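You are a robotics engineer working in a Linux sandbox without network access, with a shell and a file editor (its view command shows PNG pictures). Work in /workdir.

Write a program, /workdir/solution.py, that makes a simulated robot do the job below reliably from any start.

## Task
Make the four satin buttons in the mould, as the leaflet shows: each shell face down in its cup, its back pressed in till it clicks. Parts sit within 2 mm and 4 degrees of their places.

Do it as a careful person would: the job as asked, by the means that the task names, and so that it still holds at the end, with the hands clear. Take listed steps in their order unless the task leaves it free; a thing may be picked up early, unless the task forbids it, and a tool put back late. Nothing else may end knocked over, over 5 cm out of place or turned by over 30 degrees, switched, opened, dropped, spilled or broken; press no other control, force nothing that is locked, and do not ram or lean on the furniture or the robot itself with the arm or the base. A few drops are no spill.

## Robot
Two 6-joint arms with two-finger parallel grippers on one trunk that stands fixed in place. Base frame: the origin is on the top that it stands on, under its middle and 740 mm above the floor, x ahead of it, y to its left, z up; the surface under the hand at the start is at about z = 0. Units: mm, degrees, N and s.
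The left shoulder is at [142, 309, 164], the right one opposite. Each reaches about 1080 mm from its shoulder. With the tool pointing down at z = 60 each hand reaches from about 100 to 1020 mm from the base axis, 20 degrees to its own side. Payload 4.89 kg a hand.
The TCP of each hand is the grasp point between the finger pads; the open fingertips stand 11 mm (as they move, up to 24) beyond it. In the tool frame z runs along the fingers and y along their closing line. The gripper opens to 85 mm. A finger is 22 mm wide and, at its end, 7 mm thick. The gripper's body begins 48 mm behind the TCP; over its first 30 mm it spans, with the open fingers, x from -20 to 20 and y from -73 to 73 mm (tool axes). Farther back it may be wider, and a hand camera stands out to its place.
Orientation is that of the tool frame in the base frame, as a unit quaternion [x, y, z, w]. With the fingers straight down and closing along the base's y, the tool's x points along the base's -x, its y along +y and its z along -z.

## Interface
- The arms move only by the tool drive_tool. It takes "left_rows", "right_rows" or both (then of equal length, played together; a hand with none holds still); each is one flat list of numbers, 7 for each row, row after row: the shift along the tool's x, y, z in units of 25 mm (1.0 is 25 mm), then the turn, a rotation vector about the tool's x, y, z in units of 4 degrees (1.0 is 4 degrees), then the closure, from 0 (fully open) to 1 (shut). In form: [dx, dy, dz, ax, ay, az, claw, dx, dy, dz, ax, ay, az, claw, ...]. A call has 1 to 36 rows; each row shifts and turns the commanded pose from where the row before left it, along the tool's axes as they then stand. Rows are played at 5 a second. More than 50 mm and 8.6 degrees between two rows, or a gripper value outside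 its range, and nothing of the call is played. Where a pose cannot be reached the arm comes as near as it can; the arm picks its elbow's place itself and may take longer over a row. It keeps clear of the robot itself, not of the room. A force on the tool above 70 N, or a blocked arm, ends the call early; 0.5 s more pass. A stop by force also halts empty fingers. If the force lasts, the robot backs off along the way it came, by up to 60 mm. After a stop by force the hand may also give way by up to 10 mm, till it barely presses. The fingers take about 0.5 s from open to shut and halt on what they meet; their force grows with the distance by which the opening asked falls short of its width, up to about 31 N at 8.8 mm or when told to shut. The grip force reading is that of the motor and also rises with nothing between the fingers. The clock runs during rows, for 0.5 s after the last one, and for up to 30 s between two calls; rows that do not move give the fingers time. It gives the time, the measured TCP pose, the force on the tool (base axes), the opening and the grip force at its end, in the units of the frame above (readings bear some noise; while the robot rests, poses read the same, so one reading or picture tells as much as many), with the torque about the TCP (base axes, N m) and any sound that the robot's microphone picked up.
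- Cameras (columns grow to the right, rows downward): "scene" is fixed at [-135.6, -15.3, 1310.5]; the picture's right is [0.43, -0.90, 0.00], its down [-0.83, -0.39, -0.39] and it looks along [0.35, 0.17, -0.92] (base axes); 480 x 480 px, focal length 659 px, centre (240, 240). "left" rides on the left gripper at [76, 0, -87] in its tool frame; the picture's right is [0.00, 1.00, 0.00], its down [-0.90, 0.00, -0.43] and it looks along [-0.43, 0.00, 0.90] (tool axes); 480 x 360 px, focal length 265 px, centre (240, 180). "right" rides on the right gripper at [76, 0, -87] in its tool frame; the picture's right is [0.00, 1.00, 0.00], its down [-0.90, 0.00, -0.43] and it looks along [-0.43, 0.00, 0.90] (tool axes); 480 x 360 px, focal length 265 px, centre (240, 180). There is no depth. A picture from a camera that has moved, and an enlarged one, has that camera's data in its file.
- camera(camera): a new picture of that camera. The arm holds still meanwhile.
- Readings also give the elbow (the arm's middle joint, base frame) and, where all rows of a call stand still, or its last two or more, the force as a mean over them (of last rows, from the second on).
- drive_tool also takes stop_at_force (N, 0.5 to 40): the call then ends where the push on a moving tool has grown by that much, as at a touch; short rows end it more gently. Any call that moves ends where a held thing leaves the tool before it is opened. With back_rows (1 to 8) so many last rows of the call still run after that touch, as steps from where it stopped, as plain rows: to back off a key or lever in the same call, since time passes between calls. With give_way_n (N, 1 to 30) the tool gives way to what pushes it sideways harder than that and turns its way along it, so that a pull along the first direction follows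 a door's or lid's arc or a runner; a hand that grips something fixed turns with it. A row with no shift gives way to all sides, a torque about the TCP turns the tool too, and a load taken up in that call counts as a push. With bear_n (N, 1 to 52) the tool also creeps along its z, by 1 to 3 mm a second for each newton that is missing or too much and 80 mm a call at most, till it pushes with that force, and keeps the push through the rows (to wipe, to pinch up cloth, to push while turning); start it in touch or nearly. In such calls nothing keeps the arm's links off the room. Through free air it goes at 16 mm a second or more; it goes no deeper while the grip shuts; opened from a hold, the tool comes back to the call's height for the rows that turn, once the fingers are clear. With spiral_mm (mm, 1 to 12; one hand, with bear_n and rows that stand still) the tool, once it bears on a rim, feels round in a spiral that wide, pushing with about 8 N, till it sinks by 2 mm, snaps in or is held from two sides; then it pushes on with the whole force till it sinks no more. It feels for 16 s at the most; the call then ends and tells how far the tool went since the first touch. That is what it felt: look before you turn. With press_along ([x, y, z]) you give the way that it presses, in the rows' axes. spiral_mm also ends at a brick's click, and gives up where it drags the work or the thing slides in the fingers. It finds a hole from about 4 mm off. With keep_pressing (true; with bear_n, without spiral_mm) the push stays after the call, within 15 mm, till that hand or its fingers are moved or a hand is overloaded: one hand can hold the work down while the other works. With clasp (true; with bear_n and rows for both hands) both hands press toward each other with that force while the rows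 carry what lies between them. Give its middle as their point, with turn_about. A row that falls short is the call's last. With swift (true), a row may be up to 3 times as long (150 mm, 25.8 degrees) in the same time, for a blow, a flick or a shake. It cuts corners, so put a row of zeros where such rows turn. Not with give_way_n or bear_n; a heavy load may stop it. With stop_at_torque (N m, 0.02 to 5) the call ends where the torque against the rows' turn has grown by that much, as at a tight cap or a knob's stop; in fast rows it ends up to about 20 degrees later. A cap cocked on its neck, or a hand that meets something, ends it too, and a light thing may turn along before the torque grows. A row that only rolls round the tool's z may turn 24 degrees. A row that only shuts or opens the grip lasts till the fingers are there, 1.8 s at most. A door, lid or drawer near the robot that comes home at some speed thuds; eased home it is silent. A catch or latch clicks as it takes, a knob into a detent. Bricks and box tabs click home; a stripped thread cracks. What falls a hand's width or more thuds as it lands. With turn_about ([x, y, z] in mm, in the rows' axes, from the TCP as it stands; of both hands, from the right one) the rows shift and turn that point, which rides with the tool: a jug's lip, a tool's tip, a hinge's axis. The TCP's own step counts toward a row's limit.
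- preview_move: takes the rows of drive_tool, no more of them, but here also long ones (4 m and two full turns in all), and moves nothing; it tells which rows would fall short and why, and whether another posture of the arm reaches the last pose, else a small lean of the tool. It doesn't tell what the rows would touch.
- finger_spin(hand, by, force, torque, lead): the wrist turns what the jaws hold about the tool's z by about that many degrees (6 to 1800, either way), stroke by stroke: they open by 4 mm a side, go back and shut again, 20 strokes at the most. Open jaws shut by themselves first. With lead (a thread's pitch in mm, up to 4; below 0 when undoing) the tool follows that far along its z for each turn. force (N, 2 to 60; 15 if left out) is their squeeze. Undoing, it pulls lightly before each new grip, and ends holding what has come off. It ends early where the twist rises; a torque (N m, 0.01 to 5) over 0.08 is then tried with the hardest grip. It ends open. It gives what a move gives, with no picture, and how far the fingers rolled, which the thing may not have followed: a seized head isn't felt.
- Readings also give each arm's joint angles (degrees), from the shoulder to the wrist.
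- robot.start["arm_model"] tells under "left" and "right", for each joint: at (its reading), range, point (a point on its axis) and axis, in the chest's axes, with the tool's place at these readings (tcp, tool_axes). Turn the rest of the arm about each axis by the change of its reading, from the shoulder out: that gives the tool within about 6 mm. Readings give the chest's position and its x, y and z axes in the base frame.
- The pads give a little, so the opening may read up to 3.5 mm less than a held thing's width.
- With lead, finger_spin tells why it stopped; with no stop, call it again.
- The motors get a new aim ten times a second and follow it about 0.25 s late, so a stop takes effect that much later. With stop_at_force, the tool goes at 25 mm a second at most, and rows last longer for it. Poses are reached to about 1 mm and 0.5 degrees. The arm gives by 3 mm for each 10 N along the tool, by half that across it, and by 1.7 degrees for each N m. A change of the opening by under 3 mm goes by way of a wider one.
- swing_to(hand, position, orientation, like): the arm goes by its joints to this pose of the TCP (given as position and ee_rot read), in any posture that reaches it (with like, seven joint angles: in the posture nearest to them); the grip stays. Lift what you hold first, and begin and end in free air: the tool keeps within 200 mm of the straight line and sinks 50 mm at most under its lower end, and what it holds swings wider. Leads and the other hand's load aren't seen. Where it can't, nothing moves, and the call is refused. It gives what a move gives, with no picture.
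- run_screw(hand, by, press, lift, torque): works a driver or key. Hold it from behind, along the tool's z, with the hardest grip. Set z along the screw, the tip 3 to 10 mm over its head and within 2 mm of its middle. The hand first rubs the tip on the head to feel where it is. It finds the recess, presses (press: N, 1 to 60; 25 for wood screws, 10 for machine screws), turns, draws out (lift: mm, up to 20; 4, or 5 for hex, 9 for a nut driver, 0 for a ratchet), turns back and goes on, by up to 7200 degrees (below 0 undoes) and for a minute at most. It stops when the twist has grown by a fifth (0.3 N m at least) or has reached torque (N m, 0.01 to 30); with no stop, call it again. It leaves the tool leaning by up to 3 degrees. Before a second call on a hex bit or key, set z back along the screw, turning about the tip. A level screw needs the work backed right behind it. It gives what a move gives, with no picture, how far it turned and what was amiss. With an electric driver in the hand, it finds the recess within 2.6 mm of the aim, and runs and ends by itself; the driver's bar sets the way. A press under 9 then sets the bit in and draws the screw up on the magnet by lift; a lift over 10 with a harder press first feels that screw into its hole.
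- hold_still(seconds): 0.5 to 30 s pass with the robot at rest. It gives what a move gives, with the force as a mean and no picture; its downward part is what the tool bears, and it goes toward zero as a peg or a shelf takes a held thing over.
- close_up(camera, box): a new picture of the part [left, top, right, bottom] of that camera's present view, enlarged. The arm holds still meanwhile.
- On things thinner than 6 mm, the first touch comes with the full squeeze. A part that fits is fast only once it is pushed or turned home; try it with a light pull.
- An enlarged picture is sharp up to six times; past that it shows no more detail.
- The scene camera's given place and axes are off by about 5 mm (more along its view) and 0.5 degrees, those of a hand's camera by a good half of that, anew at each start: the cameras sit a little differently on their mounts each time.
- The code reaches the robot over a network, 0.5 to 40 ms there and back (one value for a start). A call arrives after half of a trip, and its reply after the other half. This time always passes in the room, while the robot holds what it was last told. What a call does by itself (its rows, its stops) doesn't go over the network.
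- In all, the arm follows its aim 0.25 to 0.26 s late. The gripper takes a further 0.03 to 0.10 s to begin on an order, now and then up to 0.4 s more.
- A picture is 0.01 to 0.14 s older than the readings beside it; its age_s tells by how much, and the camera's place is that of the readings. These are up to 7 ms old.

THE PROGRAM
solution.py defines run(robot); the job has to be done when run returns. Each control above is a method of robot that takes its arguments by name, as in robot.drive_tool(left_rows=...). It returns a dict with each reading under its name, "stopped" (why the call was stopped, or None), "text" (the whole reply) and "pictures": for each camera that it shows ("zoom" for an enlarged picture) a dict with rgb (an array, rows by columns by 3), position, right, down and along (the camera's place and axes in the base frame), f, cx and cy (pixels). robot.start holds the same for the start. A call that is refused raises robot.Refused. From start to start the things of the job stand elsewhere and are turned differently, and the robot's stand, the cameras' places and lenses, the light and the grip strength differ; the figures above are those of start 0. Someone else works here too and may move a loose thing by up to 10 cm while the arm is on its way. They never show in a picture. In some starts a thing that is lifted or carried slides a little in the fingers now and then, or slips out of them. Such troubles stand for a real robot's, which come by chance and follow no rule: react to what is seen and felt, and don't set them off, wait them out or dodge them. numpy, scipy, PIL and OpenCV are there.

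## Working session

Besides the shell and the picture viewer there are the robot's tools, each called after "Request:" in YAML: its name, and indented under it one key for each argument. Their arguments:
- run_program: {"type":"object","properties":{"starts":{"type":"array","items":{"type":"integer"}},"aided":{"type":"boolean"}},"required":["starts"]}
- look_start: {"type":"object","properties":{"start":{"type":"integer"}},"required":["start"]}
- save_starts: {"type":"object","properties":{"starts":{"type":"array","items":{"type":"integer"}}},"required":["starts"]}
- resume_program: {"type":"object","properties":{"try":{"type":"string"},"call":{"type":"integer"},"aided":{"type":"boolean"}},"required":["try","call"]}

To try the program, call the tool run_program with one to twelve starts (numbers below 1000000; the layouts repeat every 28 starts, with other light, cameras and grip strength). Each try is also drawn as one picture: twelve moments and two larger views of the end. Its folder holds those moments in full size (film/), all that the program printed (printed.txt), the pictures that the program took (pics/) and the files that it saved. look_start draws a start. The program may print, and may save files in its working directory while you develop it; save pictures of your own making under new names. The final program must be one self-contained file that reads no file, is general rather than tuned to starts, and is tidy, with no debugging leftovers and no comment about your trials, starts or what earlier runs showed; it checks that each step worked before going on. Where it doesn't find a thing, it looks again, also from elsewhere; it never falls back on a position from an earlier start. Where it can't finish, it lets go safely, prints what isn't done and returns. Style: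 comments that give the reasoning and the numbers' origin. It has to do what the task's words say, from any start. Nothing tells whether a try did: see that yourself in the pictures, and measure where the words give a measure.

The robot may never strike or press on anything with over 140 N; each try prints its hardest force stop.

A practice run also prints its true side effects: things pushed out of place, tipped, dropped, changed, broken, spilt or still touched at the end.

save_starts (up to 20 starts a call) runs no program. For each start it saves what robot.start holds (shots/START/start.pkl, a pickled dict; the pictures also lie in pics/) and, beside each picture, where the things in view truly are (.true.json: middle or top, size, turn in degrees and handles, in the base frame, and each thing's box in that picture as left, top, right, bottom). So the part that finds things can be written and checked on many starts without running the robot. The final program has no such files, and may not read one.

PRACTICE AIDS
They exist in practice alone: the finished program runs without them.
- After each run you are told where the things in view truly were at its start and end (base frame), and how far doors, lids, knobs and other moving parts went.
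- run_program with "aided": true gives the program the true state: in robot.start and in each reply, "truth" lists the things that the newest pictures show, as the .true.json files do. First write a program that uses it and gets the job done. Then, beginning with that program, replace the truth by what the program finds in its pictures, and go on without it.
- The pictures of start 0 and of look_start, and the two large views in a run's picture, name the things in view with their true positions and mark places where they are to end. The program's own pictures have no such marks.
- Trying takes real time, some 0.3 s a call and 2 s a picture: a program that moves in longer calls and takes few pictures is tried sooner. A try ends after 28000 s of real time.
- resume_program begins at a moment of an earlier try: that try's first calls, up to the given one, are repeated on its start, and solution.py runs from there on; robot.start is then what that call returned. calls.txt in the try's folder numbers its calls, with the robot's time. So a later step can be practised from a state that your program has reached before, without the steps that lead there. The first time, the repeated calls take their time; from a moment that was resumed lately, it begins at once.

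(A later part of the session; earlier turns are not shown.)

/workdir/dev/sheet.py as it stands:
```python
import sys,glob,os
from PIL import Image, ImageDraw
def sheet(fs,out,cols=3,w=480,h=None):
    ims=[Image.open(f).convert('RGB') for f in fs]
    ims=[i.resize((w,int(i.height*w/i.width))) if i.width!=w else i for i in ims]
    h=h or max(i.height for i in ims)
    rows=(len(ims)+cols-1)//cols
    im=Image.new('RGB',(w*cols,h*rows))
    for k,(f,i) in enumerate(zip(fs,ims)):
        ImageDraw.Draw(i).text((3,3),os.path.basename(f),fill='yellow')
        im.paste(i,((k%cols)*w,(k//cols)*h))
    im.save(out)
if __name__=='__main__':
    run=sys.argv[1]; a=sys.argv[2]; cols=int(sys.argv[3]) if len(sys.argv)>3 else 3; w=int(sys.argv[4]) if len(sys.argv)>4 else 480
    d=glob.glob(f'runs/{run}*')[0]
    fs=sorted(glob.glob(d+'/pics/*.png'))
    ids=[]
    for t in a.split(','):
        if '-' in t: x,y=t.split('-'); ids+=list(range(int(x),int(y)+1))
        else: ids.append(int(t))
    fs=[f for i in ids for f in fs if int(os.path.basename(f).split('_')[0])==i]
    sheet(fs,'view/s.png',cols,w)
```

```bash
cd /workdir; cat > dev/lib1.py <<'E'
import numpy as np, time
from scipy.spatial.transform import Rotation as Rot
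def downR(yaw, tilt=0):
    return Rot.from_euler('z',yaw,degrees=True).as_matrix()@np.diag([-1.,1,-1])@Rot.from_euler('y',tilt,degrees=True).as_matrix()
class B:
    def __init__(s,robot):
        s.r=robot; s.last=robot.start; s.claw={'left':0.,'right':0.}
        s.cmd={h:s.pose(h) for h in s.claw}
    def pose(s,h):
        return np.array(s.last[h+'_position'],float), Rot.from_quat(s.last[h+'_ee_rot']).as_matrix()
    def rows(s,h,p1,R1,step=45,astep=8,claw=None):
        p0,R0=s.cmd[h]
        p1=np.array(p1,float)
        rv=Rot.from_matrix(R0.T@R1).as_rotvec()
        n=max(1,int(np.ceil(np.linalg.norm(p1-p0)/step)),int(np.ceil(np.degrees(np.linalg.norm(rv))/astep)))
        out=[];R=R0
        c=s.claw[h] if claw is None else claw
        for i in range(n):
            out.append(list(R.T@(p1-p0)/n/25)+list(np.degrees(rv)/n/4)+[c])
            R=R@Rot.from_rotvec(rv/n).as_matrix()
        return out
    def drive(s,h,rows,**k):
        for i in range(0,len(rows),36):
            s.last=s.r.drive_tool(**{h+'_rows':[float(v) for r in rows[i:i+36] for v in r]},**k)
            s.claw[h]=rows[i:i+36][-1][6]
            p,R=s.cmd[h]
            for r in rows[i:i+36]:
                p=p+R@np.array(r[:3])*25; R=R@Rot.from_rotvec(np.array(r[3:6])*4,degrees=True).as_matrix()
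            s.cmd[h]=(p,R)
            if s.last['stopped'] or 'bear_n' in k:
                s.cmd[h]=(np.array([p[0],p[1],s.pose(h)[0][2]]),R); break
        return s.last
    def extra(s):
        return [l for l in s.last['text'].split('\n') if not l.startswith(('left','right','chest','time_s'))]
    def go(s,h,p,R=None,step=45,claw=None,**k):
        if R is None: R=s.cmd[h][1]
        r=s.drive(h,s.rows(h,p,R,step=step,claw=claw),**k)
        pm,Rm=s.pose(h)
        print('go',h,np.round(p,1),'err',np.round(pm-p,1),np.round(Rot.from_matrix(Rm@R.T).as_rotvec(degrees=True),1),'at',pm,'F',r[h+'_wrist_force'],'w',r[h+'_grip_width'],r[h+'_grasp_force'],'t',r['time_s'],[e[:90] for e in s.extra()])
        return r
    def fine(s,h,p,tol=0.45,n=6):
        p=np.array(p,float)
        for i in range(n):
            e=p-s.pose(h)[0]
            if np.linalg.norm(e[:2])<tol and abs(e[2])<1.0: break
            s.go(h,s.cmd[h][0]+e*(1 if i==0 else .6))
    def grip(s,h,c,n=1):
        r=s.drive(h,[[0]*6+[c]]*n)
        print('grip',c,r[h+'_position'],'F',r[h+'_wrist_force'],'w',r[h+'_grip_width'],r[h+'_grasp_force'],'t',r['time_s'],s.extra())
        return r
    def cam(s,h):
        s.pic=s.r.camera(camera=h)['pictures'][h]; return s.pic
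    def zoom(s,h,P,mm=35):
        p,R=s.pose(h)
        pic=dict(position=p+R@np.array([76,0,-87.]),right=R@np.array([0,1.,0]),down=R@np.array([-.9027,0,-.4302]),along=R@np.array([-.4302,0,.9027]),f=264.9,cx=240,cy=180)
        u,v=proj(pic,P); z=(np.array(P)-pic['position'])@pic['along']; k=max(30,mm*264.9/z)
        u=np.clip(u,k*4/3,480-k*4/3); v=np.clip(v,k,360-k)
        return s.r.close_up(camera=h,box=[int(u-k*4/3),int(v-k),int(u+k*4/3),int(v+k)])['pictures']['zoom']
def proj(pic,P):
    d=np.array(P,float)-pic['position']
    z=d@pic['along']
    return np.stack([pic['cx']+pic['f']*(d@pic['right'])/z, pic['cy']+pic['f']*(d@pic['down'])/z],-1)
def back(pic,u,v,z):
    d=np.array(pic['along'])+np.array(pic['right'])*(u-pic['cx'])/pic['f']+np.array(pic['down'])*(v-pic['cy'])/pic['f']
    return pic['position']+d*(z-pic['position'][2])/d[2]
E
cat > dev/e4.py <<'E'
def run(robot):
    b=B(robot)
    h='right'
    b.go(h,[300,0,330],downR(0))
    things=[([199,67,6],26),([380,214,6],20),([242,-62,7],24),([347,-103,7],18)]
    for P,mm in things:
        P=np.array(P,float)
        # camera straight over it, then oblique
        b.go(h,P*[1,1,0]+[0,0,150],downR(90))
        b.go(h,P*[1,1,0]+[0,76,70],downR(90)); b.zoom(h,P,mm)
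        b.go(h,P*[1,1,0]+[0,0,40],downR(90)); b.zoom(h,P,mm)
        b.go(h,P*[1,1,0]+[0,-40,70],downR(90))
        b.go(h,P*[1,1,0]+[0,-40,70],downR(90,-35)); b.zoom(h,P,mm)
        b.go(h,P*[1,1,0]+[0,0,150],downR(90))
    b.go(h,[300,80,150],downR(0)); b.cam(h)
    b.go(h,[380,80,120],downR(0)); b.cam(h)
    b.go(h,[300,80,150],downR(90)); b.cam(h)
    b.go(h,[240,80,120],downR(175)); b.cam(h)
E
cat dev/lib1.py dev/e4.py > solution.py
```

```text
(no output)
```

Request:
run_program:
  starts: [6]
  aided: true

```text
start 6: the program ran to its end; ended at 45 s after 45 calls; force stops 0; side effects: none; picture: runs/008_start6/film.png
truly, at the start (base frame, mm): large satin button shell middle [222.0, 195.0, 6.0], turned -69.0 degrees; large satin button shell middle [199.0, 67.0, 6.0], turned 59.0 degrees; small satin button shell middle [238.0, 302.0, 6.0], turned 84.0 degrees; small satin button shell middle [380.0, 214.0, 6.0], turned 164.0 degrees; large button back middle [242.0, -62.0, 7.0], turned -44.0 degrees; large button back middle [348.0, 268.0, 7.0], turned -101.0 degrees; small button back middle [103.0, -31.0, 7.0], turned -93.0 degrees; small button back middle [347.0, -103.0, 7.0], turned -142.0 degrees; leaflet middle [534.0, 30.0, 133.0], turned -84.0 degrees; white ostrich plume middle [378.0, 622.0, 6.0], turned 177.0 degrees; black ostrich plume middle [448.0, 622.0, 6.0], turned -178.0 degrees; black ostrich plume middle [526.0, 622.0, 6.0], turned 179.0 degrees; gold cuff button middle [595.0, 585.0, 6.0], turned 90.0 degrees
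truly, at the end (base frame, mm): large satin button shell middle [222.0, 195.0, 6.0], turned -69.0 degrees; large satin button shell middle [199.0, 67.0, 6.0], turned 59.0 degrees; small satin button shell middle [238.0, 302.0, 6.0], turned 84.0 degrees; small satin button shell middle [380.0, 214.0, 6.0], turned 164.0 degrees; large button back middle [242.0, -62.0, 7.0], turned -44.0 degrees; large button back middle [348.0, 268.0, 7.0], turned -101.0 degrees; small button back middle [103.0, -31.0, 7.0], turned -93.0 degrees; small button back middle [347.0, -103.0, 7.0], turned -142.0 degrees; leaflet middle [534.0, 30.0, 133.0], turned -84.0 degrees; white ostrich plume middle [378.0, 622.0, 6.0], turned 177.0 degrees; black ostrich plume middle [448.0, 622.0, 6.0], turned -178.0 degrees; black ostrich plume middle [526.0, 622.0, 6.0], turned 179.0 degrees; gold cuff button middle [595.0, 585.0, 6.0], turned 90.0 degrees; flap template middle [300.0, -245.0, 11.0], turned -178.0 degrees; collar template middle [315.0, -350.0, 11.0], turned 2.0 degrees
[379.5 212.3  39.5] F [0.4, 0.4, 0.4] w 85.0 0.1 t 14.5 []
go right [380. 174.  70.] err [ 1.   1.1 -0.6] [ 0.1  0.1 -0.2] at [381.  175.1  69.4] F [1.2, -0.8, -0.3] w 85.0 0.1 t 15.5 []
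go right [380. 174.  70.] err [-0.4 -0.3 -0.1] [-0.   0.2 -0.2] at [379.6 173.7  69.9] F [-0.8, 0.2, -0.1] w 85.0 0.0 t 17.0 []
go right [380. 214. 150.] err [-0.1 -0.4  0. ] [ 0.2 -0.   0. ] at [379.9 213.6 150. ] F [-0.1, -1.3, -0.6] w 85.0 0.1 t 18.5 []
go right [242. -62. 150.] err [-1.3  1.2  2.8] [ 0.2 -0.   0. ] at [240.7 -60.8 152.8] F [-1.2, -0.6, 0.9] w 85.0 0.1 t 21.2 []
go right [242.  14.  70.] err [-1.2 -0.7  2.5] [-0.2  0.1  0. ] at [240.8  13.3  72.5] F [0.9, 0.2, 0.2] w 85.0 0.0 t 22.3 []
go right [242. -62.  40.] err [2.1 1.4 2.8] [0.4 0.1 0. ] at [244.1 -60.6  42.8] F [0.9, 0.7, 0.0] w 85.0 0.0 t 23.2 []
go right [ 242. -102.   70.] err [0.6 1.4 2.2] [ 0.3 -0.   0. ] at [ 242.6 -100.6   72.2] F [-0.7, 0.1, -0.3] w 85.0 0.1 t 24.1 []
go right [ 242. -102.   70.] err [-0.2  0.2  0.4] [-0.3  0.1  0.2] at [ 241.8 -101.8   70.4] F [0.2, -0.2, 0.5] w 85.0 0.1 t 26.4 []
go right [242. -62. 150.] err [-1.4 -0.7 -0.8] [-0.6  0.   0. ] at [240.6 -62.7 149.2] F [-0.9, -0.1, 0.6] w 85.0 0.1 t 27.9 []
go right [ 347. -103.  150.] err [-0.9  0.7  3.5] [-0.3  0.3  0. ] at [ 346.1 -102.3  153.5] F [0.2, 0.1, 0.9] w 85.0 0.0 t 29.1 []
go right [347. -27.  70.] err [-0.7 -0.5 -0.6] [-0.7  0.1  0. ] at [346.3 -27.5  69.4] F [0.1, 0.0, -0.1] w 85.0 0.1 t 30.2 []
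go right [ 347. -103.   40.] err [-0.5 -1.2 -2.6] [-0.2  0.2  0. ] at [ 346.5 -104.2   37.4] F [-0.2, 0.2, -0.2] w 85.0 0.2 t 31.1 []
go right [ 347. -143.   70.] err [-0.2 -1.  -1.6] [-0.3  0.   0. ] at [ 346.8 -144.    68.4] F [-0.4, -0.1, 0.4] w 85.0 0.1 t 32.0 []
go right [ 347. -143.   70.] err [-0.8 -1.  -0.1] [-0.2  0.   0.3] at [ 346.2 -144.    69.9] F [0.1, 0.4, -0.8] w 85.0 0.0 t 33.6 []
go right [ 347. -103.  150.] err [1.1 0.6 1.6] [-0.4 -0.1 -0.2] at [ 348.1 -102.4  151.6] F [-0.5, -0.4, 0.4] w 85.0 0.1 t 35.2 []
go right [300  80 150] err [-0.7  0.6 -0.3] [-0.7  0.2 -0.1] at [299.3  80.6 149.7] F [-0.3, 0.5, -0.4] w 85.0 0.1 t 38.1 []
go right [380  80 120] err [-0.2  1.   0.8] [-0.6  0.3  0.1] at [379.8  81.  120.8] F [0.1, 0.2, -0.6] w 85.0 0.0 t 39.2 []
go right [300  80 150] err [-1.   1.1 -1.9] [-0.3  0.   0.2] at [299.   81.1 148.1] F [-0.6, 0.5, -0.6] w 85.0 0.1 t 42.1 []
go right [240  80 120] err [ 0.8 -0.5 -1.2] [-0.3  0.  -0. ] at [240.8  79.5 118.8] F [-1.1, -0.3, 0.6] w 85.0 0.2 t 44.8 []
```

```bash
cd /workdir; cut -c1-130 runs/008*/printed.txt | head -100; python3 dev/sheet.py 008 1-40 3
```

```text
go right [300   0 330] err [-2.1 -1.6  6.3] [ 0.  -0.2  0. ] at [297.9  -1.6 336.3] F [-0.2, 0.1, 0.1] w 85.0 0.0 t 1.9 []
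go right [199.  67. 150.] err [0.4 0.  0.3] [-0.2  0.2 -0.2] at [199.4  67.  150.3] F [-0.9, 0.9, 1.0] w 85.0 0.0 t 4.8 []
go right [199. 143.  70.] err [ 2.2 -1.1 -0.7] [-0.3  0.2 -0.2] at [201.2 141.9  69.3] F [0.3, 0.3, 0.1] w 85.0 0.1 t 5.9 []
go right [199.  67.  40.] err [-1.  -0.9 -2.2] [ 0.1  0.2 -0.2] at [198.   66.1  37.8] F [1.0, 0.2, -0.5] w 85.0 0.0 t 6.8 []
go right [199.  27.  70.] err [-2.1  0.4 -1. ] [ 0.   0.2 -0.2] at [196.9  27.4  69. ] F [-0.2, 0.5, -0.7] w 85.0 0.1 t 7.8 []
go right [199.  27.  70.] err [-0.3 -0.5  0.7] [0.1 0.2 0. ] at [198.7  26.5  70.7] F [-0.1, 0.0, -0.2] w 85.0 0.1 t 9.3 []
go right [199.  67. 150.] err [-0.5 -1.6  0.9] [ 0.2 -0.1 -0.1] at [198.5  65.4 150.9] F [-0.1, -0.4, 0.1] w 85.0 0.0 t 10.8 []
go right [380. 214. 150.] err [-2.3  0.5  2.5] [-0.2  0.2 -0.2] at [377.7 214.5 152.5] F [-0.3, -0.2, -0.1] w 85.0 0.1 t 12.5 []
go right [380. 290.  70.] err [-2.4  0.5  1.5] [-0.2  0.1 -0.2] at [377.6 290.5  71.5] F [0.3, -0.4, 0.3] w 85.0 0.0 t 13.6 []
go right [380. 214.  40.] err [-0.5 -1.7 -0.5] [ 0.2  0.1 -0.1] at [379.5 212.3  39.5] F [0.4, 0.4, 0.4] w 85.0 0.1 t 14.5 []
go right [380. 174.  70.] err [ 1.   1.1 -0.6] [ 0.1  0.1 -0.2] at [381.  175.1  69.4] F [1.2, -0.8, -0.3] w 85.0 0.1 t 15.5 []
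go right [380. 174.  70.] err [-0.4 -0.3 -0.1] [-0.   0.2 -0.2] at [379.6 173.7  69.9] F [-0.8, 0.2, -0.1] w 85.0 0.0 t 17.0 []
go right [380. 214. 150.] err [-0.1 -0.4  0. ] [ 0.2 -0.   0. ] at [379.9 213.6 150. ] F [-0.1, -1.3, -0.6] w 85.0 0.1 t 18.5 []
go right [242. -62. 150.] err [-1.3  1.2  2.8] [ 0.2 -0.   0. ] at [240.7 -60.8 152.8] F [-1.2, -0.6, 0.9] w 85.0 0.1 t 21.2 []
go right [242.  14.  70.] err [-1.2 -0.7  2.5] [-0.2  0.1  0. ] at [240.8  13.3  72.5] F [0.9, 0.2, 0.2] w 85.0 0.0 t 22.3 []
go right [242. -62.  40.] err [2.1 1.4 2.8] [0.4 0.1 0. ] at [244.1 -60.6  42.8] F [0.9, 0.7, 0.0] w 85.0 0.0 t 23.2 []
go right [ 242. -102.   70.] err [0.6 1.4 2.2] [ 0.3 -0.   0. ] at [ 242.6 -100.6   72.2] F [-0.7, 0.1, -0.3] w 85.0 0.1 t 24.1 []
go right [ 242. -102.   70.] err [-0.2  0.2  0.4] [-0.3  0.1  0.2] at [ 241.8 -101.8   70.4] F [0.2, -0.2, 0.5] w 85.0 0.1 t 26.4 
go right [242. -62. 150.] err [-1.4 -0.7 -0.8] [-0.6  0.   0. ] at [240.6 -62.7 149.2] F [-0.9, -0.1, 0.6] w 85.0 0.1 t 27.9 []
go right [ 347. -103.  150.] err [-0.9  0.7  3.5] [-0.3  0.3  0. ] at [ 346.1 -102.3  153.5] F [0.2, 0.1, 0.9] w 85.0 0.0 t 29.1 [
go right [347. -27.  70.] err [-0.7 -0.5 -0.6] [-0.7  0.1  0. ] at [346.3 -27.5  69.4] F [0.1, 0.0, -0.1] w 85.0 0.1 t 30.2 []
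go right [ 347. -103.   40.] err [-0.5 -1.2 -2.6] [-0.2  0.2  0. ] at [ 346.5 -104.2   37.4] F [-0.2, 0.2, -0.2] w 85.0 0.2 t 31.1
go right [ 347. -143.   70.] err [-0.2 -1.  -1.6] [-0.3  0.   0. ] at [ 346.8 -144.    68.4] F [-0.4, -0.1, 0.4] w 85.0 0.1 t 32.0
go right [ 347. -143.   70.] err [-0.8 -1.  -0.1] [-0.2  0.   0.3] at [ 346.2 -144.    69.9] F [0.1, 0.4, -0.8] w 85.0 0.0 t 33.6 
go right [ 347. -103.  150.] err [1.1 0.6 1.6] [-0.4 -0.1 -0.2] at [ 348.1 -102.4  151.6] F [-0.5, -0.4, 0.4] w 85.0 0.1 t 35.2 []
go right [300  80 150] err [-0.7  0.6 -0.3] [-0.7  0.2 -0.1] at [299.3  80.6 149.7] F [-0.3, 0.5, -0.4] w 85.0 0.1 t 38.1 []
go right [380  80 120] err [-0.2  1.   0.8] [-0.6  0.3  0.1] at [379.8  81.  120.8] F [0.1, 0.2, -0.6] w 85.0 0.0 t 39.2 []
go right [300  80 150] err [-1.   1.1 -1.9] [-0.3  0.   0.2] at [299.   81.1 148.1] F [-0.6, 0.5, -0.6] w 85.0 0.1 t 42.1 []
go right [240  80 120] err [ 0.8 -0.5 -1.2] [-0.3  0.  -0. ] at [240.8  79.5 118.8] F [-1.1, -0.3, 0.6] w 85.0 0.2 t 44.8 []
```

View /workdir/view/s.png

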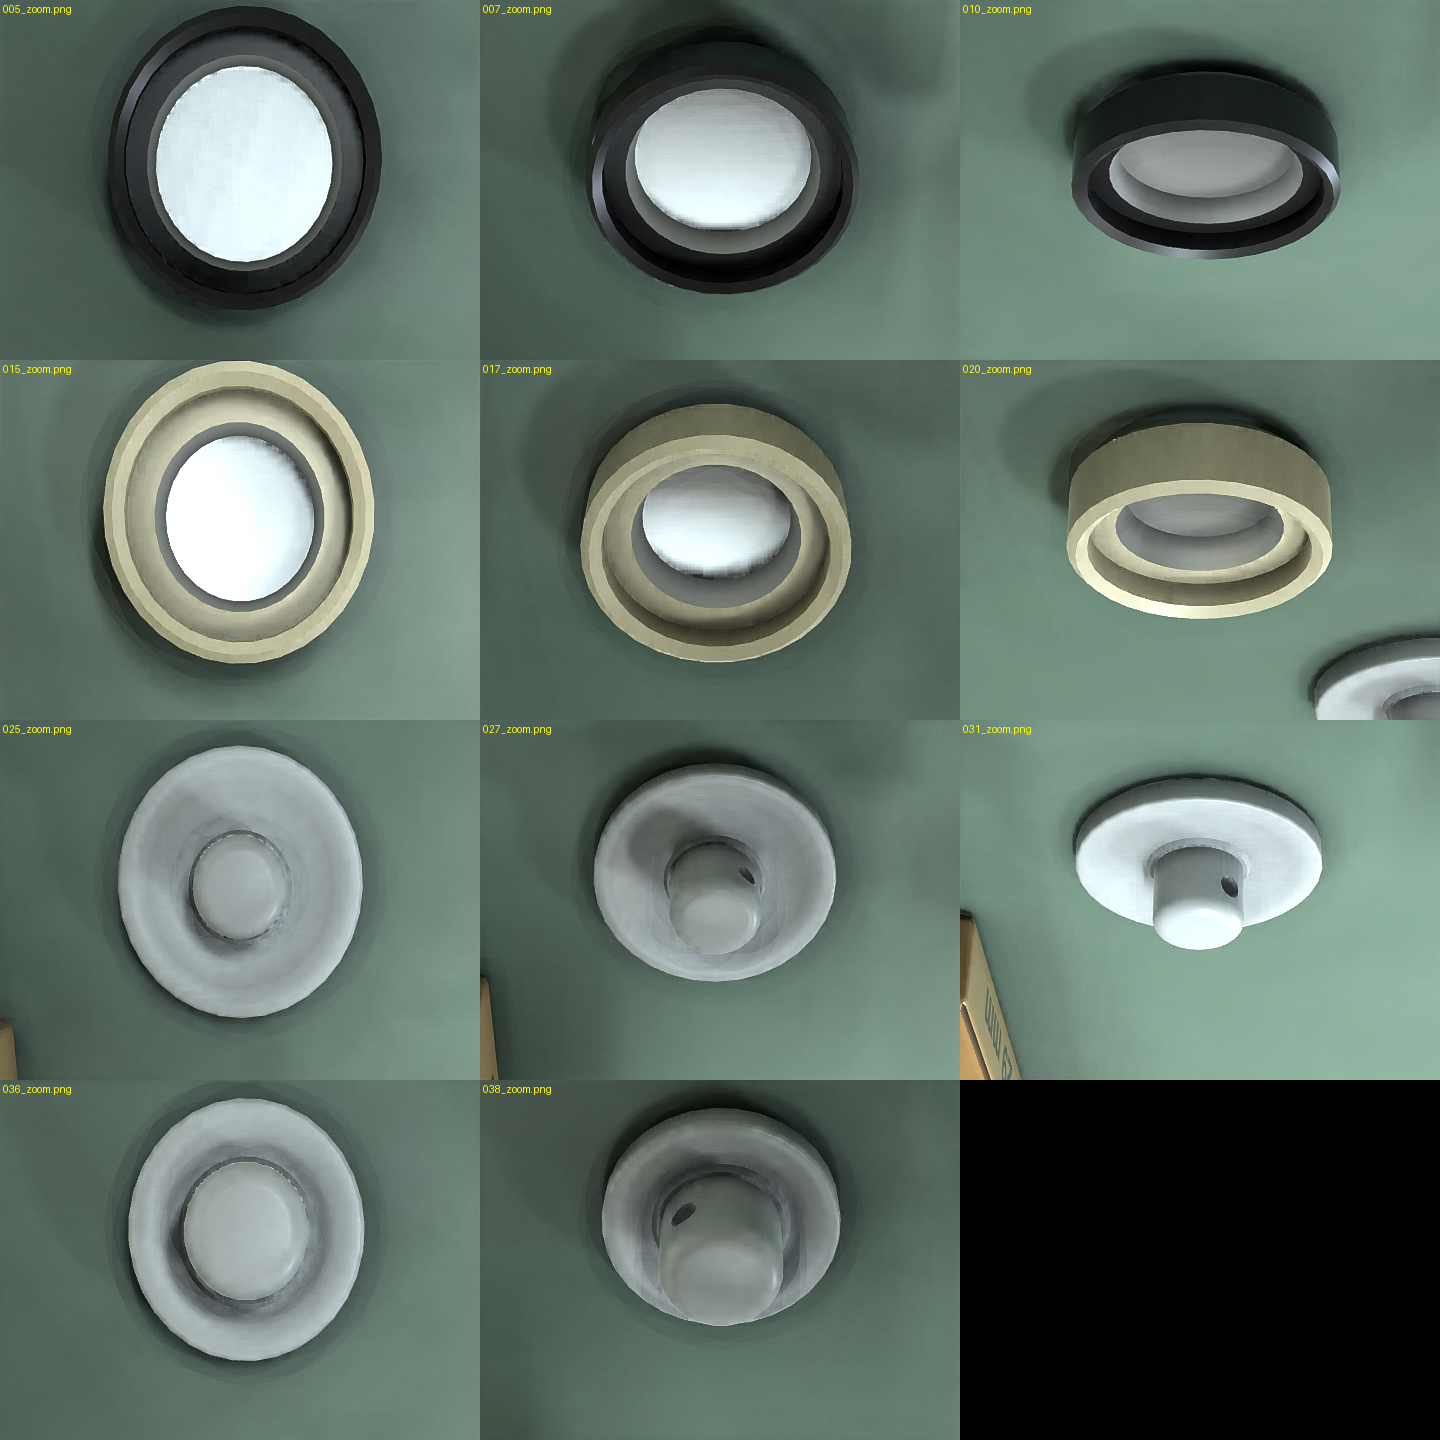

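```bash
cd /workdir; cat > dev/vis.py <<'E'
import numpy as np, json, glob, cv2
from PIL import Image
def load(f):
    d=json.load(open(f[:-4]+'.json'))
    p={k:(np.array(v,float) if isinstance(v,list) else v) for k,v in d.items()}
    p['rgb']=np.array(Image.open(f).convert('RGB')); return p
def L(run,i):
    return load(glob.glob(f'/workdir/runs/{run}*/pics/{i:03d}_*.png')[0])
def proj(pic,P):
    d=np.array(P,float)-pic['position']
    z=d@pic['along']
    return np.stack([pic['cx']+pic['f']*(d@pic['right'])/z, pic['cy']+pic['f']*(d@pic['down'])/z],-1)
def back(pic,u,v,z):
    d=np.array(pic['along'])+np.array(pic['right'])*(u-pic['cx'])/pic['f']+np.array(pic['down'])*(v-pic['cy'])/pic['f']
    return pic['position']+d*(z-pic['position'][2])/d[2]
def circ(c,r,z,n=90):
    a=np.linspace(0,2*np.pi,n,endpoint=False)
    return np.stack([c[0]+r*np.cos(a),c[1]+r*np.sin(a),np.full(n,z)],-1)
def samp(pic,P):
    uv=proj(pic,P).astype(np.float32)-0.5
    return cv2.remap(pic['rgb'].astype(np.float32),uv[...,0],uv[...,1],cv2.INTER_LINEAR)
def polar(pic,c,z,rs,n=90):
    a=np.linspace(0,2*np.pi,n,endpoint=False)[:,None]
    P=np.stack([c[0]+rs*np.cos(a),c[1]+rs*np.sin(a),np.full((n,len(rs)),z)],-1)
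    return samp(pic,P)
def draw(pic,circles,s=2):
    im=cv2.resize(pic['rgb'],None,fx=s,fy=s,interpolation=cv2.INTER_CUBIC)
    for c,r,z,col in circles:
        for u,v in proj(pic,circ(c,r,z,60)): cv2.circle(im,(int(u*s*16),int(v*s*16)),16,col,-1,cv2.LINE_AA,4)
    return im
E
cat > dev/m1.py <<'E'
from vis import *
from scipy.optimize import minimize
np.set_printoptions(precision=2,suppress=True)
def fit(pic,c,r,z,free='xyr',half=None):
    best=None
    def sc(v):
        cc=np.array(c,float); rr=r; zz=z; k=0
        if 'x' in free: cc=cc+v[:2]; k=2
        if 'r' in free: rr=r+v[k]; k+=1
        if 'z' in free: zz=z+v[k]
        p=polar(pic,cc,zz,rr+np.array([-.25,-.12,.12,.25]),180)
        g=np.linalg.norm(np.log(p[:,:2].mean(1)+15)-np.log(p[:,2:].mean(1)+15),axis=-1)
        return -np.minimum(g,0.35).mean()
    n=len(free)
    rng=np.random.default_rng(0)
    S=[(sc(v),v) for v in rng.uniform(-1,1,(3000,n))*np.array([4,4,1][:n] if 'x' in free else [1,2])]
    S.sort(key=lambda t:t[0])
    o=min((minimize(sc,v,method='Nelder-Mead',options=dict(initial_simplex=v+np.vstack([np.zeros(n),.2*np.eye(n)]))) for _,v in S[:10]),key=lambda o:o.fun)
    return o.x,o.fun
if __name__=='__main__':
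  for ids,c,r,z in [((5,7,10),(199,67),19,11),((15,17,20),(380,214),14.5,11),((25,27,31),(242,-62),16.5,3),((36,38,41),(347,-103),12,3)]:
    for i in ids:
        pic=L('008',i)
        v,f=fit(pic,c,r,z)
        print(i,pic['position'],'xy',v[:2],'r',r+v[2],f)
        cc=np.array(c)+v[:2]
        # every other circle about this axis
        if i!=ids[0]:
            rs=np.arange(4,20,.1); zs=np.arange(0,15,.1); M=np.zeros((len(zs),len(rs)))
            for k,zz in enumerate(zs):
                p=np.log(polar(pic,cc,zz,rs,90)+15)
                g=np.linalg.norm(p[:,2:]-p[:,:-2],axis=-1); M[k,1:-1]=np.minimum(g,.12).mean(0)
            from scipy.ndimage import maximum_filter
            pk=np.argwhere((M==maximum_filter(M,7)))
            pk=sorted(pk,key=lambda k:-M[tuple(k)])[:7]
            print('    ',[(round(float(rs[b]),1),round(float(zs[a]),1),round(float(M[a,b]),3)) for a,b in pk])
E
cd dev; python3 m1.py; cd ..; python3 dev/sheet.py 008 43-60 2 720
```

```text
5 [201.9  66.3 155.3] xy [ 0.19 -1.93] r 18.835661175035877 -0.3314414918422699
7 [198.8  -9.6 123.5] xy [ 0.51 -2.04] r 17.91020910413691 -0.3146844208240509
     [(13.7, 7.0, 0.12), (13.8, 7.0, 0.12), (13.7, 7.1, 0.12), (13.8, 7.1, 0.12), (13.8, 7.2, 0.12), (16.7, 9.9, 0.118), (17.9, 11.0, 0.117)]
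10 [199.4 -85.4  97. ] xy [ 0.6  -5.29] r 17.514331087261994 -0.29405677318573
     [(16.3, 10.1, 0.116), (17.5, 11.0, 0.104), (18.6, 10.2, 0.098), (13.5, 7.1, 0.094), (17.7, 0.1, 0.085), (15.4, 7.8, 0.082), (18.7, 3.3, 0.081)]
15 [377.9 215.  157.7] xy [ 0.44 -1.94] r 14.431052881199701 -0.34999996423721313
17 [380.  136.  124.9] xy [ 1.31 -2.32] r 14.493685303038793 -0.34999996423721313
     [(9.2, 7.9, 0.12), (9.2, 8.0, 0.12), (14.4, 10.9, 0.12), (14.4, 11.0, 0.12), (14.4, 11.1, 0.12), (12.2, 11.0, 0.115), (13.4, 12.0, 0.105)]
20 [379.4  61.8  96.5] xy [ 0.62 -6.19] r 13.159592423669107 -0.31616729497909546
     [(13.1, 11.0, 0.115), (11.9, 10.0, 0.108), (14.3, 10.2, 0.101), (14.3, 3.3, 0.086), (9.0, 7.1, 0.086), (11.2, 7.6, 0.082), (13.2, 0.0, 0.076)]
25 [241.3 -62.4 158.4] xy [ 0.71 -1.67] r 16.467818817543417 -0.34999996423721313
27 [ 244.8 -137.2  128.1] xy [ 1.39 -1.56] r 16.467342721205213 -0.34999996423721313
     [(16.5, 3.2, 0.119), (16.6, 0.8, 0.081), (5.6, 12.3, 0.081), (16.5, 1.6, 0.081), (6.5, 3.4, 0.078), (7.0, 2.7, 0.078), (6.5, 4.5, 0.076)]
31 [ 242.5 -213.4   97.8] xy [ 0.78 -2.9 ] r 16.289981594037545 -0.30802783370018005
     [(16.2, 3.0, 0.106), (5.5, 12.1, 0.084), (6.2, 3.4, 0.078), (5.8, 3.2, 0.074), (16.5, 0.3, 0.069), (6.7, 2.4, 0.068), (7.7, 3.1, 0.066)]
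36 [ 346.8 -102.3  156.3] xy [ 0.15 -2.52] r 12.002206062474333 -0.34999996423721313
38 [ 347.  -179.9  123.4] xy [ 0.71 -2.51] r 12.000262423222605 -0.34050440788269043
     [(12.0, 3.0, 0.118), (12.6, 1.8, 0.097), (7.8, 7.6, 0.089), (12.2, 0.8, 0.087), (8.4, 8.5, 0.086), (13.1, 1.0, 0.085), (5.8, 11.8, 0.081)]
41 [ 347.3 -256.    96.3] xy [ 0.31 -5.34] r 11.634869887554032 -0.29599854350090027
     [(11.7, 3.0, 0.103), (5.5, 11.9, 0.089), (6.3, 3.7, 0.082), (11.8, 0.4, 0.081), (5.8, 3.2, 0.077), (12.6, 0.1, 0.075), (6.9, 2.6, 0.074)]
```

View /workdir/view/s.png

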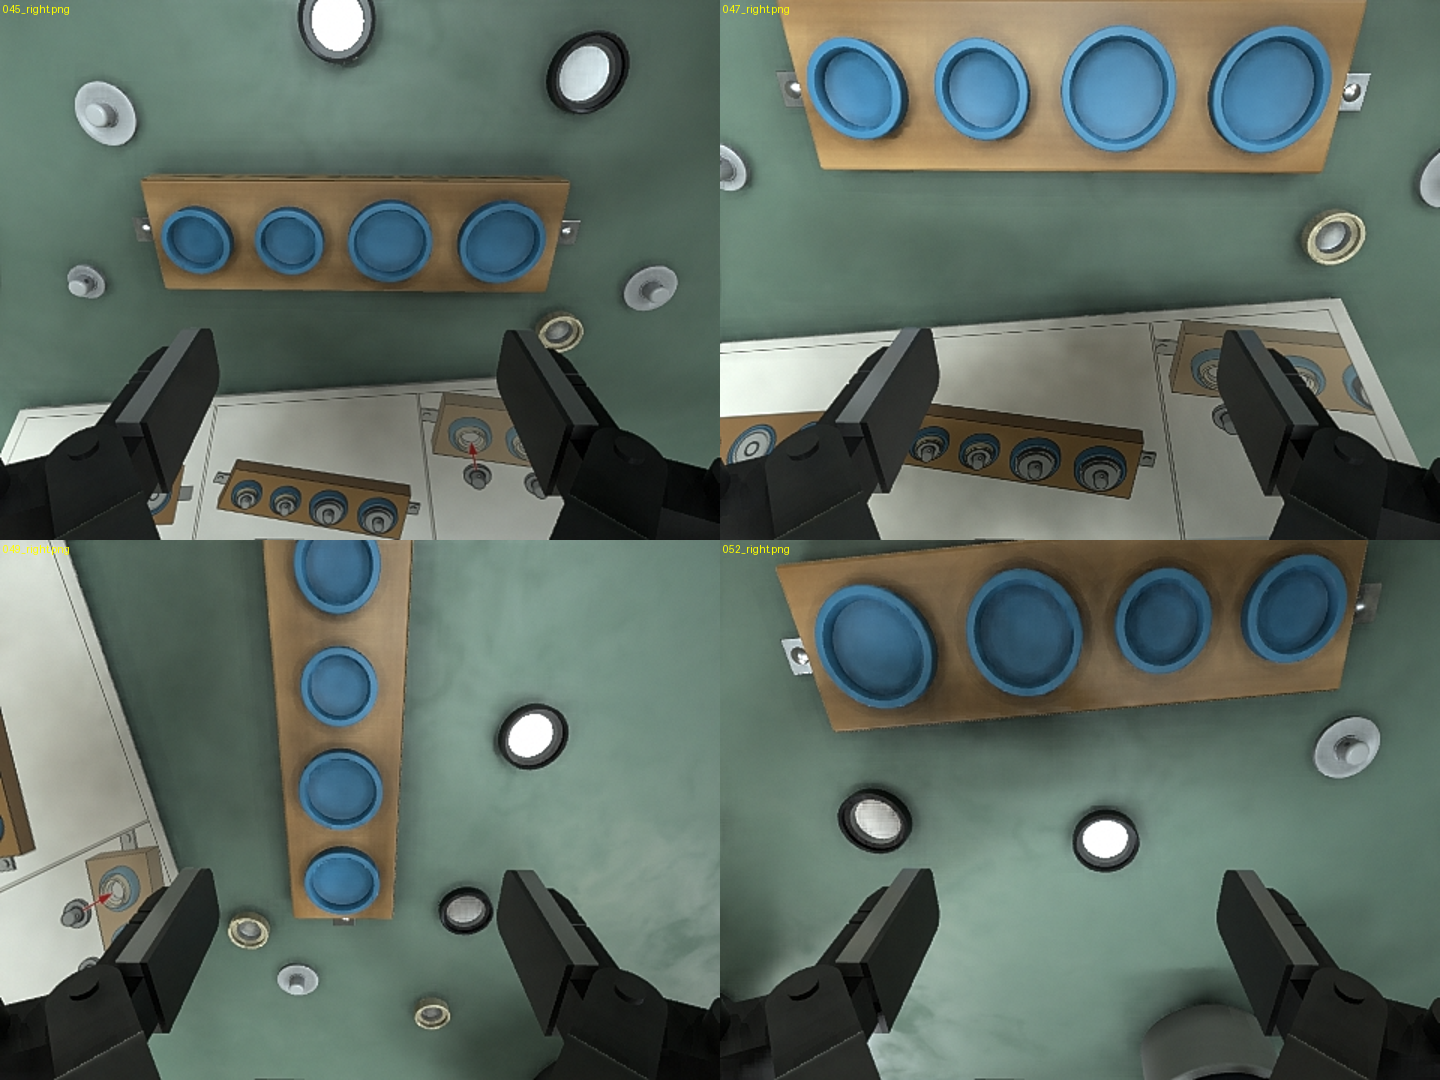

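```bash
cd /workdir/dev; cat > m2.py <<'E'
from vis import *
from scipy.optimize import least_squares
from scipy.spatial.transform import Rotation as Rot
from scipy import ndimage as ni
np.set_printoptions(precision=2,suppress=True)
pics=[L('008',i) for i in (45,47,49,52)]+[L('005',i) for i in (2,4,6,7,10,11,16)]
obs=[]
for p in pics:
    f=cv2.GaussianBlur(p['rgb'].astype(np.float32),(0,0),.6)
    b=(f[...,2]-f[...,0])/(f.sum(-1)+10)
    up=cv2.resize(b,None,fx=4,fy=4,interpolation=cv2.INTER_CUBIC)
    m=(up>0.03).astype(np.uint8)
    core=(up>0.2)
    for c in cv2.findContours(m,cv2.RETR_EXTERNAL,cv2.CHAIN_APPROX_NONE)[0]:
        if cv2.contourArea(c)<16*300: continue
        k=np.zeros_like(m); cv2.drawContours(k,[c],0,1,-1)
        if core[k>0].mean()<.5: continue
        uv=(c[::6,0]+.5)/4
        uv=uv[(uv[:,0]>2)&(uv[:,0]<478)&(uv[:,1]>2)&(uv[:,1]<358)]
        P=back(p,*uv.mean(0),25)
        if abs(P[0]-305)>25: continue
        obs.append((p,uv,P))
C0=np.array([[305,-28],[305,32],[305,92],[305,152]],float)
ids=[np.argmin(np.abs(C0[:,1]-o[2][1])) for o in obs]
def res(v,det=False):
    C=v[:8].reshape(4,2); r=v[8:10]; z0,z1=v[10:12]; t=v[12:15]; w=Rot.from_rotvec(v[15:18],degrees=True).as_matrix()
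    out=[]
    for (p,uv,_),k in zip(obs,ids):
        A=np.stack([p['right'],p['down'],p['along']],1)
        o=p['position']+A@t
        d=np.c_[(uv-[p['cx'],p['cy']])/p['f']/(1+v[18]),np.ones(len(uv))]@(A@w).T
        a=o[:2]+d[:,:2]*((z0-o[2])/d[:,2:]); b=o[:2]+d[:,:2]*((z1-o[2])/d[:,2:])
        s=np.clip(((C[k]-a)*(b-a)).sum(1)/((b-a)**2).sum(1),0,1)[:,None]
        out.append((np.linalg.norm(a+s*(b-a)-C[k],axis=1)-r[k//2]-v[19]*np.linalg.norm(p['position']-[*C[k],z1])/p['f']))
    if det: return out
    return np.concatenate(out+[t/3,v[15:18]/.3])
v0=np.r_[C0.ravel(),19,23,18,25,np.zeros(8)]
o=least_squares(res,v0,loss='soft_l1',f_scale=.3)
v=o.x
print(v[:8].reshape(4,2),'r',v[8:10],'z',v[10:12],'t',v[12:15],'w',v[15:18],'f',v[18]*100,'blur',v[19])
print([(round(float(r.mean()),2),round(float(r.std()),2)) for r in res(v,True)])
E
python3 m2.py
```

```text
[[309.35 -12.22]
 [309.16  39.48]
 [309.07  94.25]
 [309.77 157.31]] r [18.9  23.08] z [14.82 30.44] t [1.33 0.45 9.65] w [-0.29 -0.36 -0.16] f -1.5633935818721416 blur -0.6430503138196809
[(-0.42, 0.96), (-0.83, 1.17), (-0.55, 1.21), (-0.15, 1.34), (-0.22, 2.31), (-1.03, 2.22), (-0.8, 2.0), (-0.02, 2.33), (-1.03, 1.69), (-0.39, 1.1), (0.3, 1.1), (0.09, 0.31), (-0.86, 1.54), (0.01, 0.18), (-0.2, 0.87), (-0.95, 1.46), (1.02, 1.84), (1.29, 2.73), (0.46, 0.98), (0.92, 0.92), (0.53, 1.25), (0.45, 2.38), (0.6, 1.07), (0.7, 0.86), (-1.11, 1.83), (-1.56, 2.25), (-1.4, 2.26), (-0.96, 1.74), (12.21, 3.42), (-1.3, 1.89), (-0.32, 0.63), (-0.95, 1.66), (4.3, 6.01), (-2.62, 6.99), (10.71, 17.89), (9.59, 16.44), (-0.06, 1.18), (0.5, 1.1), (0.9, 1.79), (1.26, 2.23)]
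```

```bash
cd /workdir/dev; sed -i 's/C0=np.array(.*/C0=np.array([[309,-12],[309,39],[309,94],[309,157]],float)/' m2.py; cat >> m2.py <<'E'
C=v[:8].reshape(4,2)
ims=[]
for p in [pics[0],pics[3],pics[7],pics[9]]:
    im=draw(p,[(C[k],v[8+k//2],z,(255,0,0)) for k in range(4) for z in v[10:12]],2)
    for (q,uv,_) in obs:
        if q is p:
            for u,w in uv: im[int(w*2),int(u*2)]=(255,255,0)
    ims.append(im[:500])
Image.fromarray(np.vstack([np.hstack(ims[:2]),np.hstack(ims[2:])])).save('../view/s.png')
E
python3 m2.py
```

```text
[[309.39 -12.3 ]
 [309.08  39.79]
 [309.11  94.31]
 [309.81 157.42]] r [18.64 23.  ] z [14.86 30.42] t [1.3  0.52 9.53] w [-0.29 -0.34 -0.15] f -1.6379453643905577 blur -0.49373878162403056
[(-0.27, 0.82), (-0.68, 1.17), (-0.57, 1.2), (-0.16, 1.32), (-0.06, 2.21), (-0.86, 2.16), (-0.8, 1.95), (-0.01, 2.27), (-1.05, 1.66), (-0.39, 1.09), (0.49, 1.32), (0.26, 0.3), (-0.85, 1.54), (0.02, 0.17), (-0.02, 0.61), (-0.77, 1.44), (1.09, 1.99), (1.33, 2.64), (0.33, 0.96), (0.8, 0.89), (0.59, 1.46), (0.49, 2.36), (0.47, 1.07), (0.58, 0.86), (-0.95, 1.64), (-1.38, 2.22), (-1.38, 2.22), (-0.94, 1.69), (-0.18, 0.21), (-1.08, 1.7), (-0.26, 0.62), (-0.88, 1.62), (4.55, 6.02), (-2.56, 7.02), (10.85, 17.94), (9.78, 16.5), (-0.14, 1.19), (0.43, 1.12), (1.03, 2.02), (1.37, 2.21)]
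```

View /workdir/view/s.png

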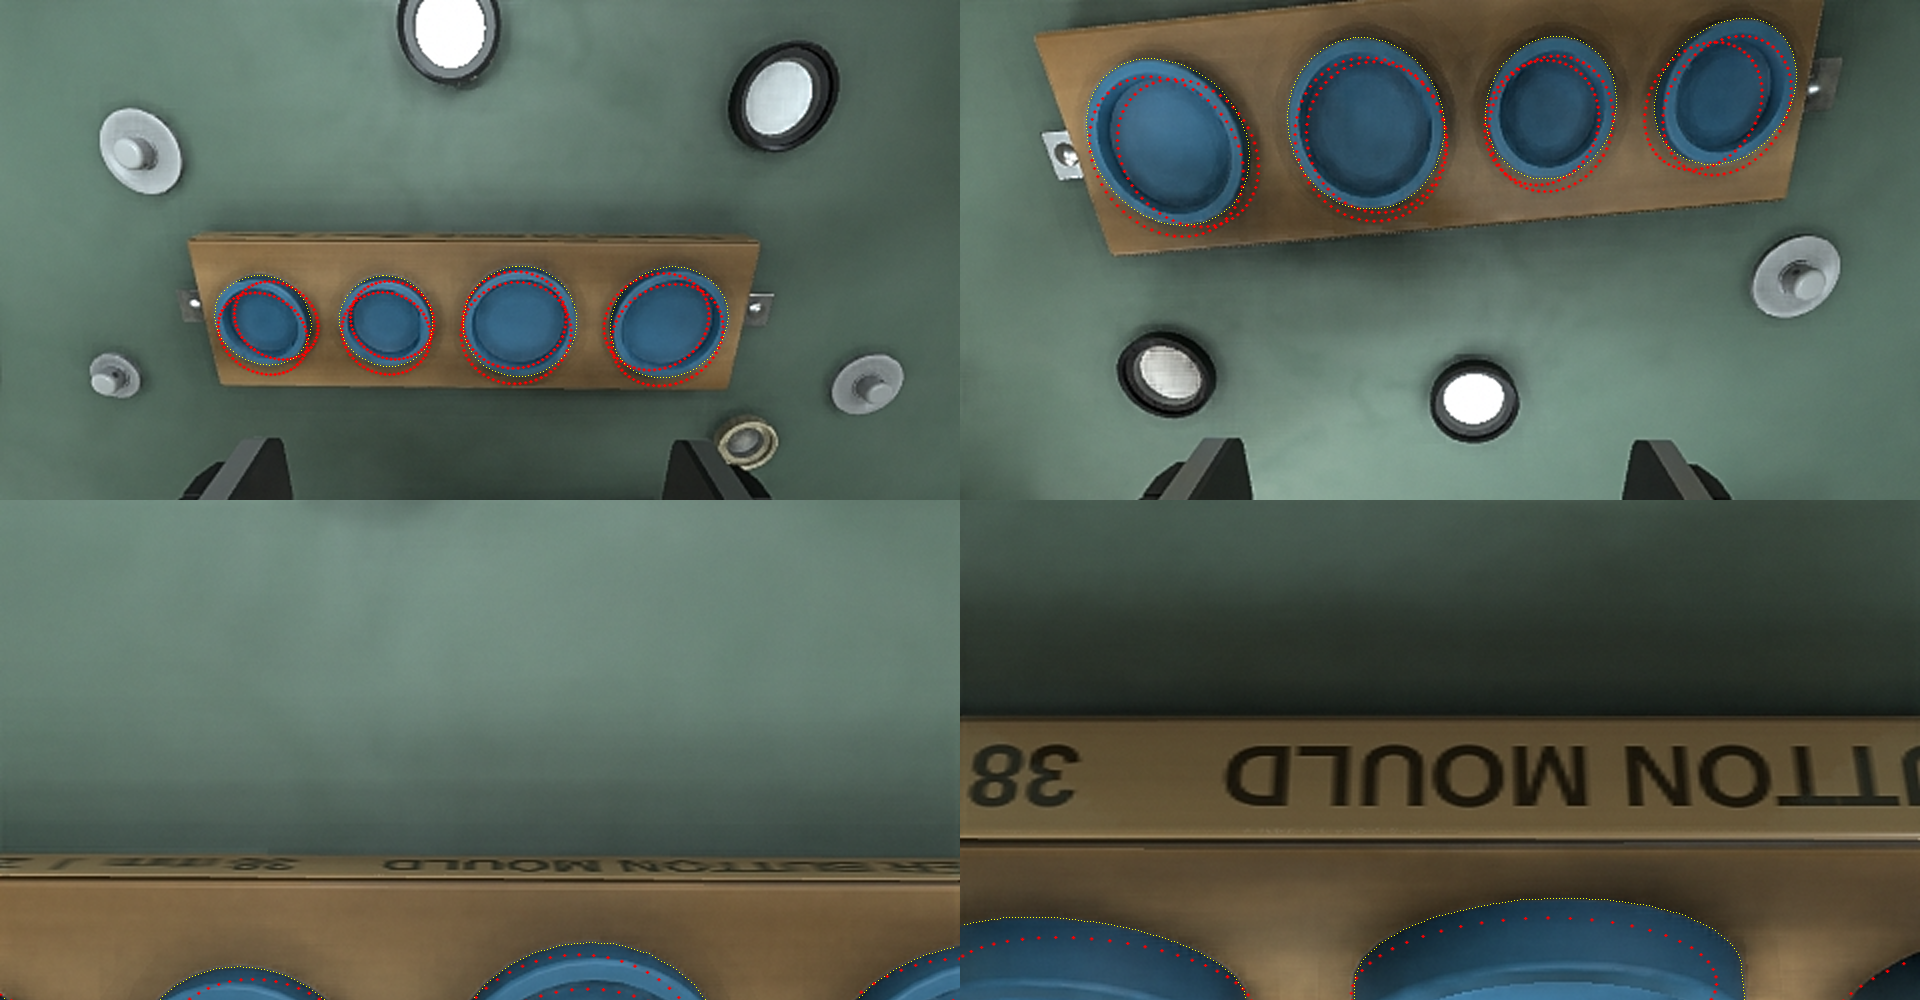

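```bash
cd /workdir/dev; sed -i 's/(2,4,6,7,10,11,16)/(2,4,6,7,16,11)/' m2.py; python3 m2.py
```

```text
[[310.01 -14.02]
 [309.79  39.16]
 [309.73  95.26]
 [310.33 158.9 ]] r [18.97 23.51] z [15.82 29.76] t [0.94 1.75 4.29] w [-0.22 -0.24 -0.22] f -0.9047745028469082 blur -0.4495293089594661
[(-0.09, 0.65), (-0.44, 0.92), (-0.42, 1.01), (-0.1, 0.85), (0.12, 1.19), (-0.55, 1.3), (-0.55, 1.01), (0.09, 1.18), (-0.9, 1.26), (-0.31, 0.82), (0.54, 0.88), (0.53, 0.13), (-0.61, 1.09), (0.16, 0.16), (0.21, 0.49), (-0.41, 1.12), (0.88, 1.09), (1.03, 1.3), (0.15, 0.76), (0.55, 0.57), (0.48, 0.92), (0.33, 1.3), (0.25, 0.73), (0.33, 0.57), (-0.58, 1.1), (-0.96, 1.52), (-0.99, 1.58), (-0.64, 1.07), (-0.15, 0.3), (-0.69, 1.15), (-0.32, 0.48), (-0.65, 1.02), (-0.21, 0.92), (0.29, 0.85), (0.89, 1.23), (1.16, 1.1), (12.64, 17.64)]
```

```bash
cd /workdir/dev; sed -i 's/    C=v\[:8\].reshape(4,2); r=/    C=v[:8].reshape(4,2); r=/; s/^C0=np/obs=obs[:-1]\nC0=np/; s/soft_l1/cauchy/' m2.py; python3 m2.py
```

```text
[[310.54 -15.68]
 [310.54  38.31]
 [310.5   96.31]
 [310.45 160.38]] r [20.07 24.54] z [1.86 7.95] t [ 0.63 -4.34 14.46] w [-0.07 -0.13 -0.32] f 0.28477672409651805 blur -0.16749080033590544
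[(-0.02, 0.11), (-0.03, 0.16), (0.03, 0.23), (0.03, 0.13), (-0.01, 0.12), (-0.07, 0.19), (-0.05, 0.19), (0.04, 0.08), (-0.16, 0.24), (-0.13, 0.18), (0.02, 0.11), (0.03, 0.07), (-0.05, 0.15), (0.09, 0.13), (-0.01, 0.13), (-0.0, 0.2), (0.03, 0.17), (0.1, 0.16), (-0.08, 0.26), (0.03, 0.22), (0.01, 0.3), (-0.05, 0.33), (-0.04, 0.39), (-0.06, 0.41), (-0.02, 0.11), (0.03, 0.16), (0.14, 0.51), (0.04, 0.14), (0.06, 0.24), (-0.04, 0.12), (0.04, 0.19), (-0.02, 0.14), (-0.05, 0.23), (0.01, 0.24), (0.07, 0.19), (0.17, 0.19)]
```

```bash
cd /workdir; cat > dev/e5.py <<'E'
def run(robot):
    b=B(robot)
    h='right'
    R=downR(0)
    b.go(h,[300,0,330],R)
    cups=[[310.45,160.38],[310.5,96.31],[310.54,38.31],[310.54,-15.68]]
    b.go(h,[310,96,100],R,claw=1.0)
    for name,P in [('floor',[310.5,96.3]),('rim',[310.5+22,96.3]),('board',[310.5+24,128]),('floor small',[310.5,38.3]),('table',[250,96])]:
        b.go(h,P+[54]); b.fine(h,P+[54]); print(name)
        b.go(h,P+[20],step=2,stop_at_force=3)
        b.go(h,P+[60])
    def cl(w): return float(np.interp(w,[0,13.3,21.3,29.9,38.2,47.2,60.2,85],[1,.85,.75,.65,.55,.45,.3,0]))
    def put_shell(P,D,cup):
        b.go(h,P+[70],claw=cl(D+14))
        b.go(h,P+[40]); b.fine(h,P+[40])
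        z=(22.8 if D==38 else 23.7)+5
        b.go(h,P+[z]); b.fine(h,P+[z])
        b.grip(h,1.0)
        b.zoom(h,P+[8],35)
        b.go(h,P+[z+35]); b.cam(h)
        b.go(h,cup+[z+35]); b.fine(h,cup+[z+28]); b.zoom(h,cup+[25],35)
        b.go(h,cup+[z+12],step=2,stop_at_force=4); b.zoom(h,cup+[25],35)
        b.grip(h,cl(D+8))
        b.go(h,cup+[z+50]); b.zoom(h,cup+[25],35)
    def put_back(P,cup):
        b.go(h,P+[80],claw=cl(30))
        b.go(h,P+[45]); b.fine(h,P+[45])
        z=24.3+4.5
        b.go(h,P+[z]); b.fine(h,P+[z])
        b.grip(h,1.0)
        b.zoom(h,P+[8],35)
        b.go(h,P+[z+40]); b.cam(h)
        b.go(h,cup+[z+40]); b.fine(h,cup+[z+34]); b.zoom(h,cup+[28],35)
        b.go(h,cup+[z+20],step=2,stop_at_force=4); b.zoom(h,cup+[28],35)
        for i in range(14):
            p=b.cmd[h][0]
            r=b.go(h,p-[0,0,1.2])
            if 'click' in r['text'] or r[h+'_wrist_force'][2]>55: break
        b.zoom(h,cup+[28],35)
        b.go(h,b.pose(h)[0]+[0,0,0.5])
        b.grip(h,cl(25))
        b.go(h,cup+[z+60]); b.zoom(h,cup+[28],35)
    put_shell([199,67],38,cups[1])
    put_shell([380,214],29,cups[2])
    put_back([242,-62],cups[1])
    put_back([347,-103],cups[2])
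    b.go(h,[300,80,150]); b.cam(h)
E
cat dev/lib1.py dev/e5.py > solution.py
```

```text
(no output)
```

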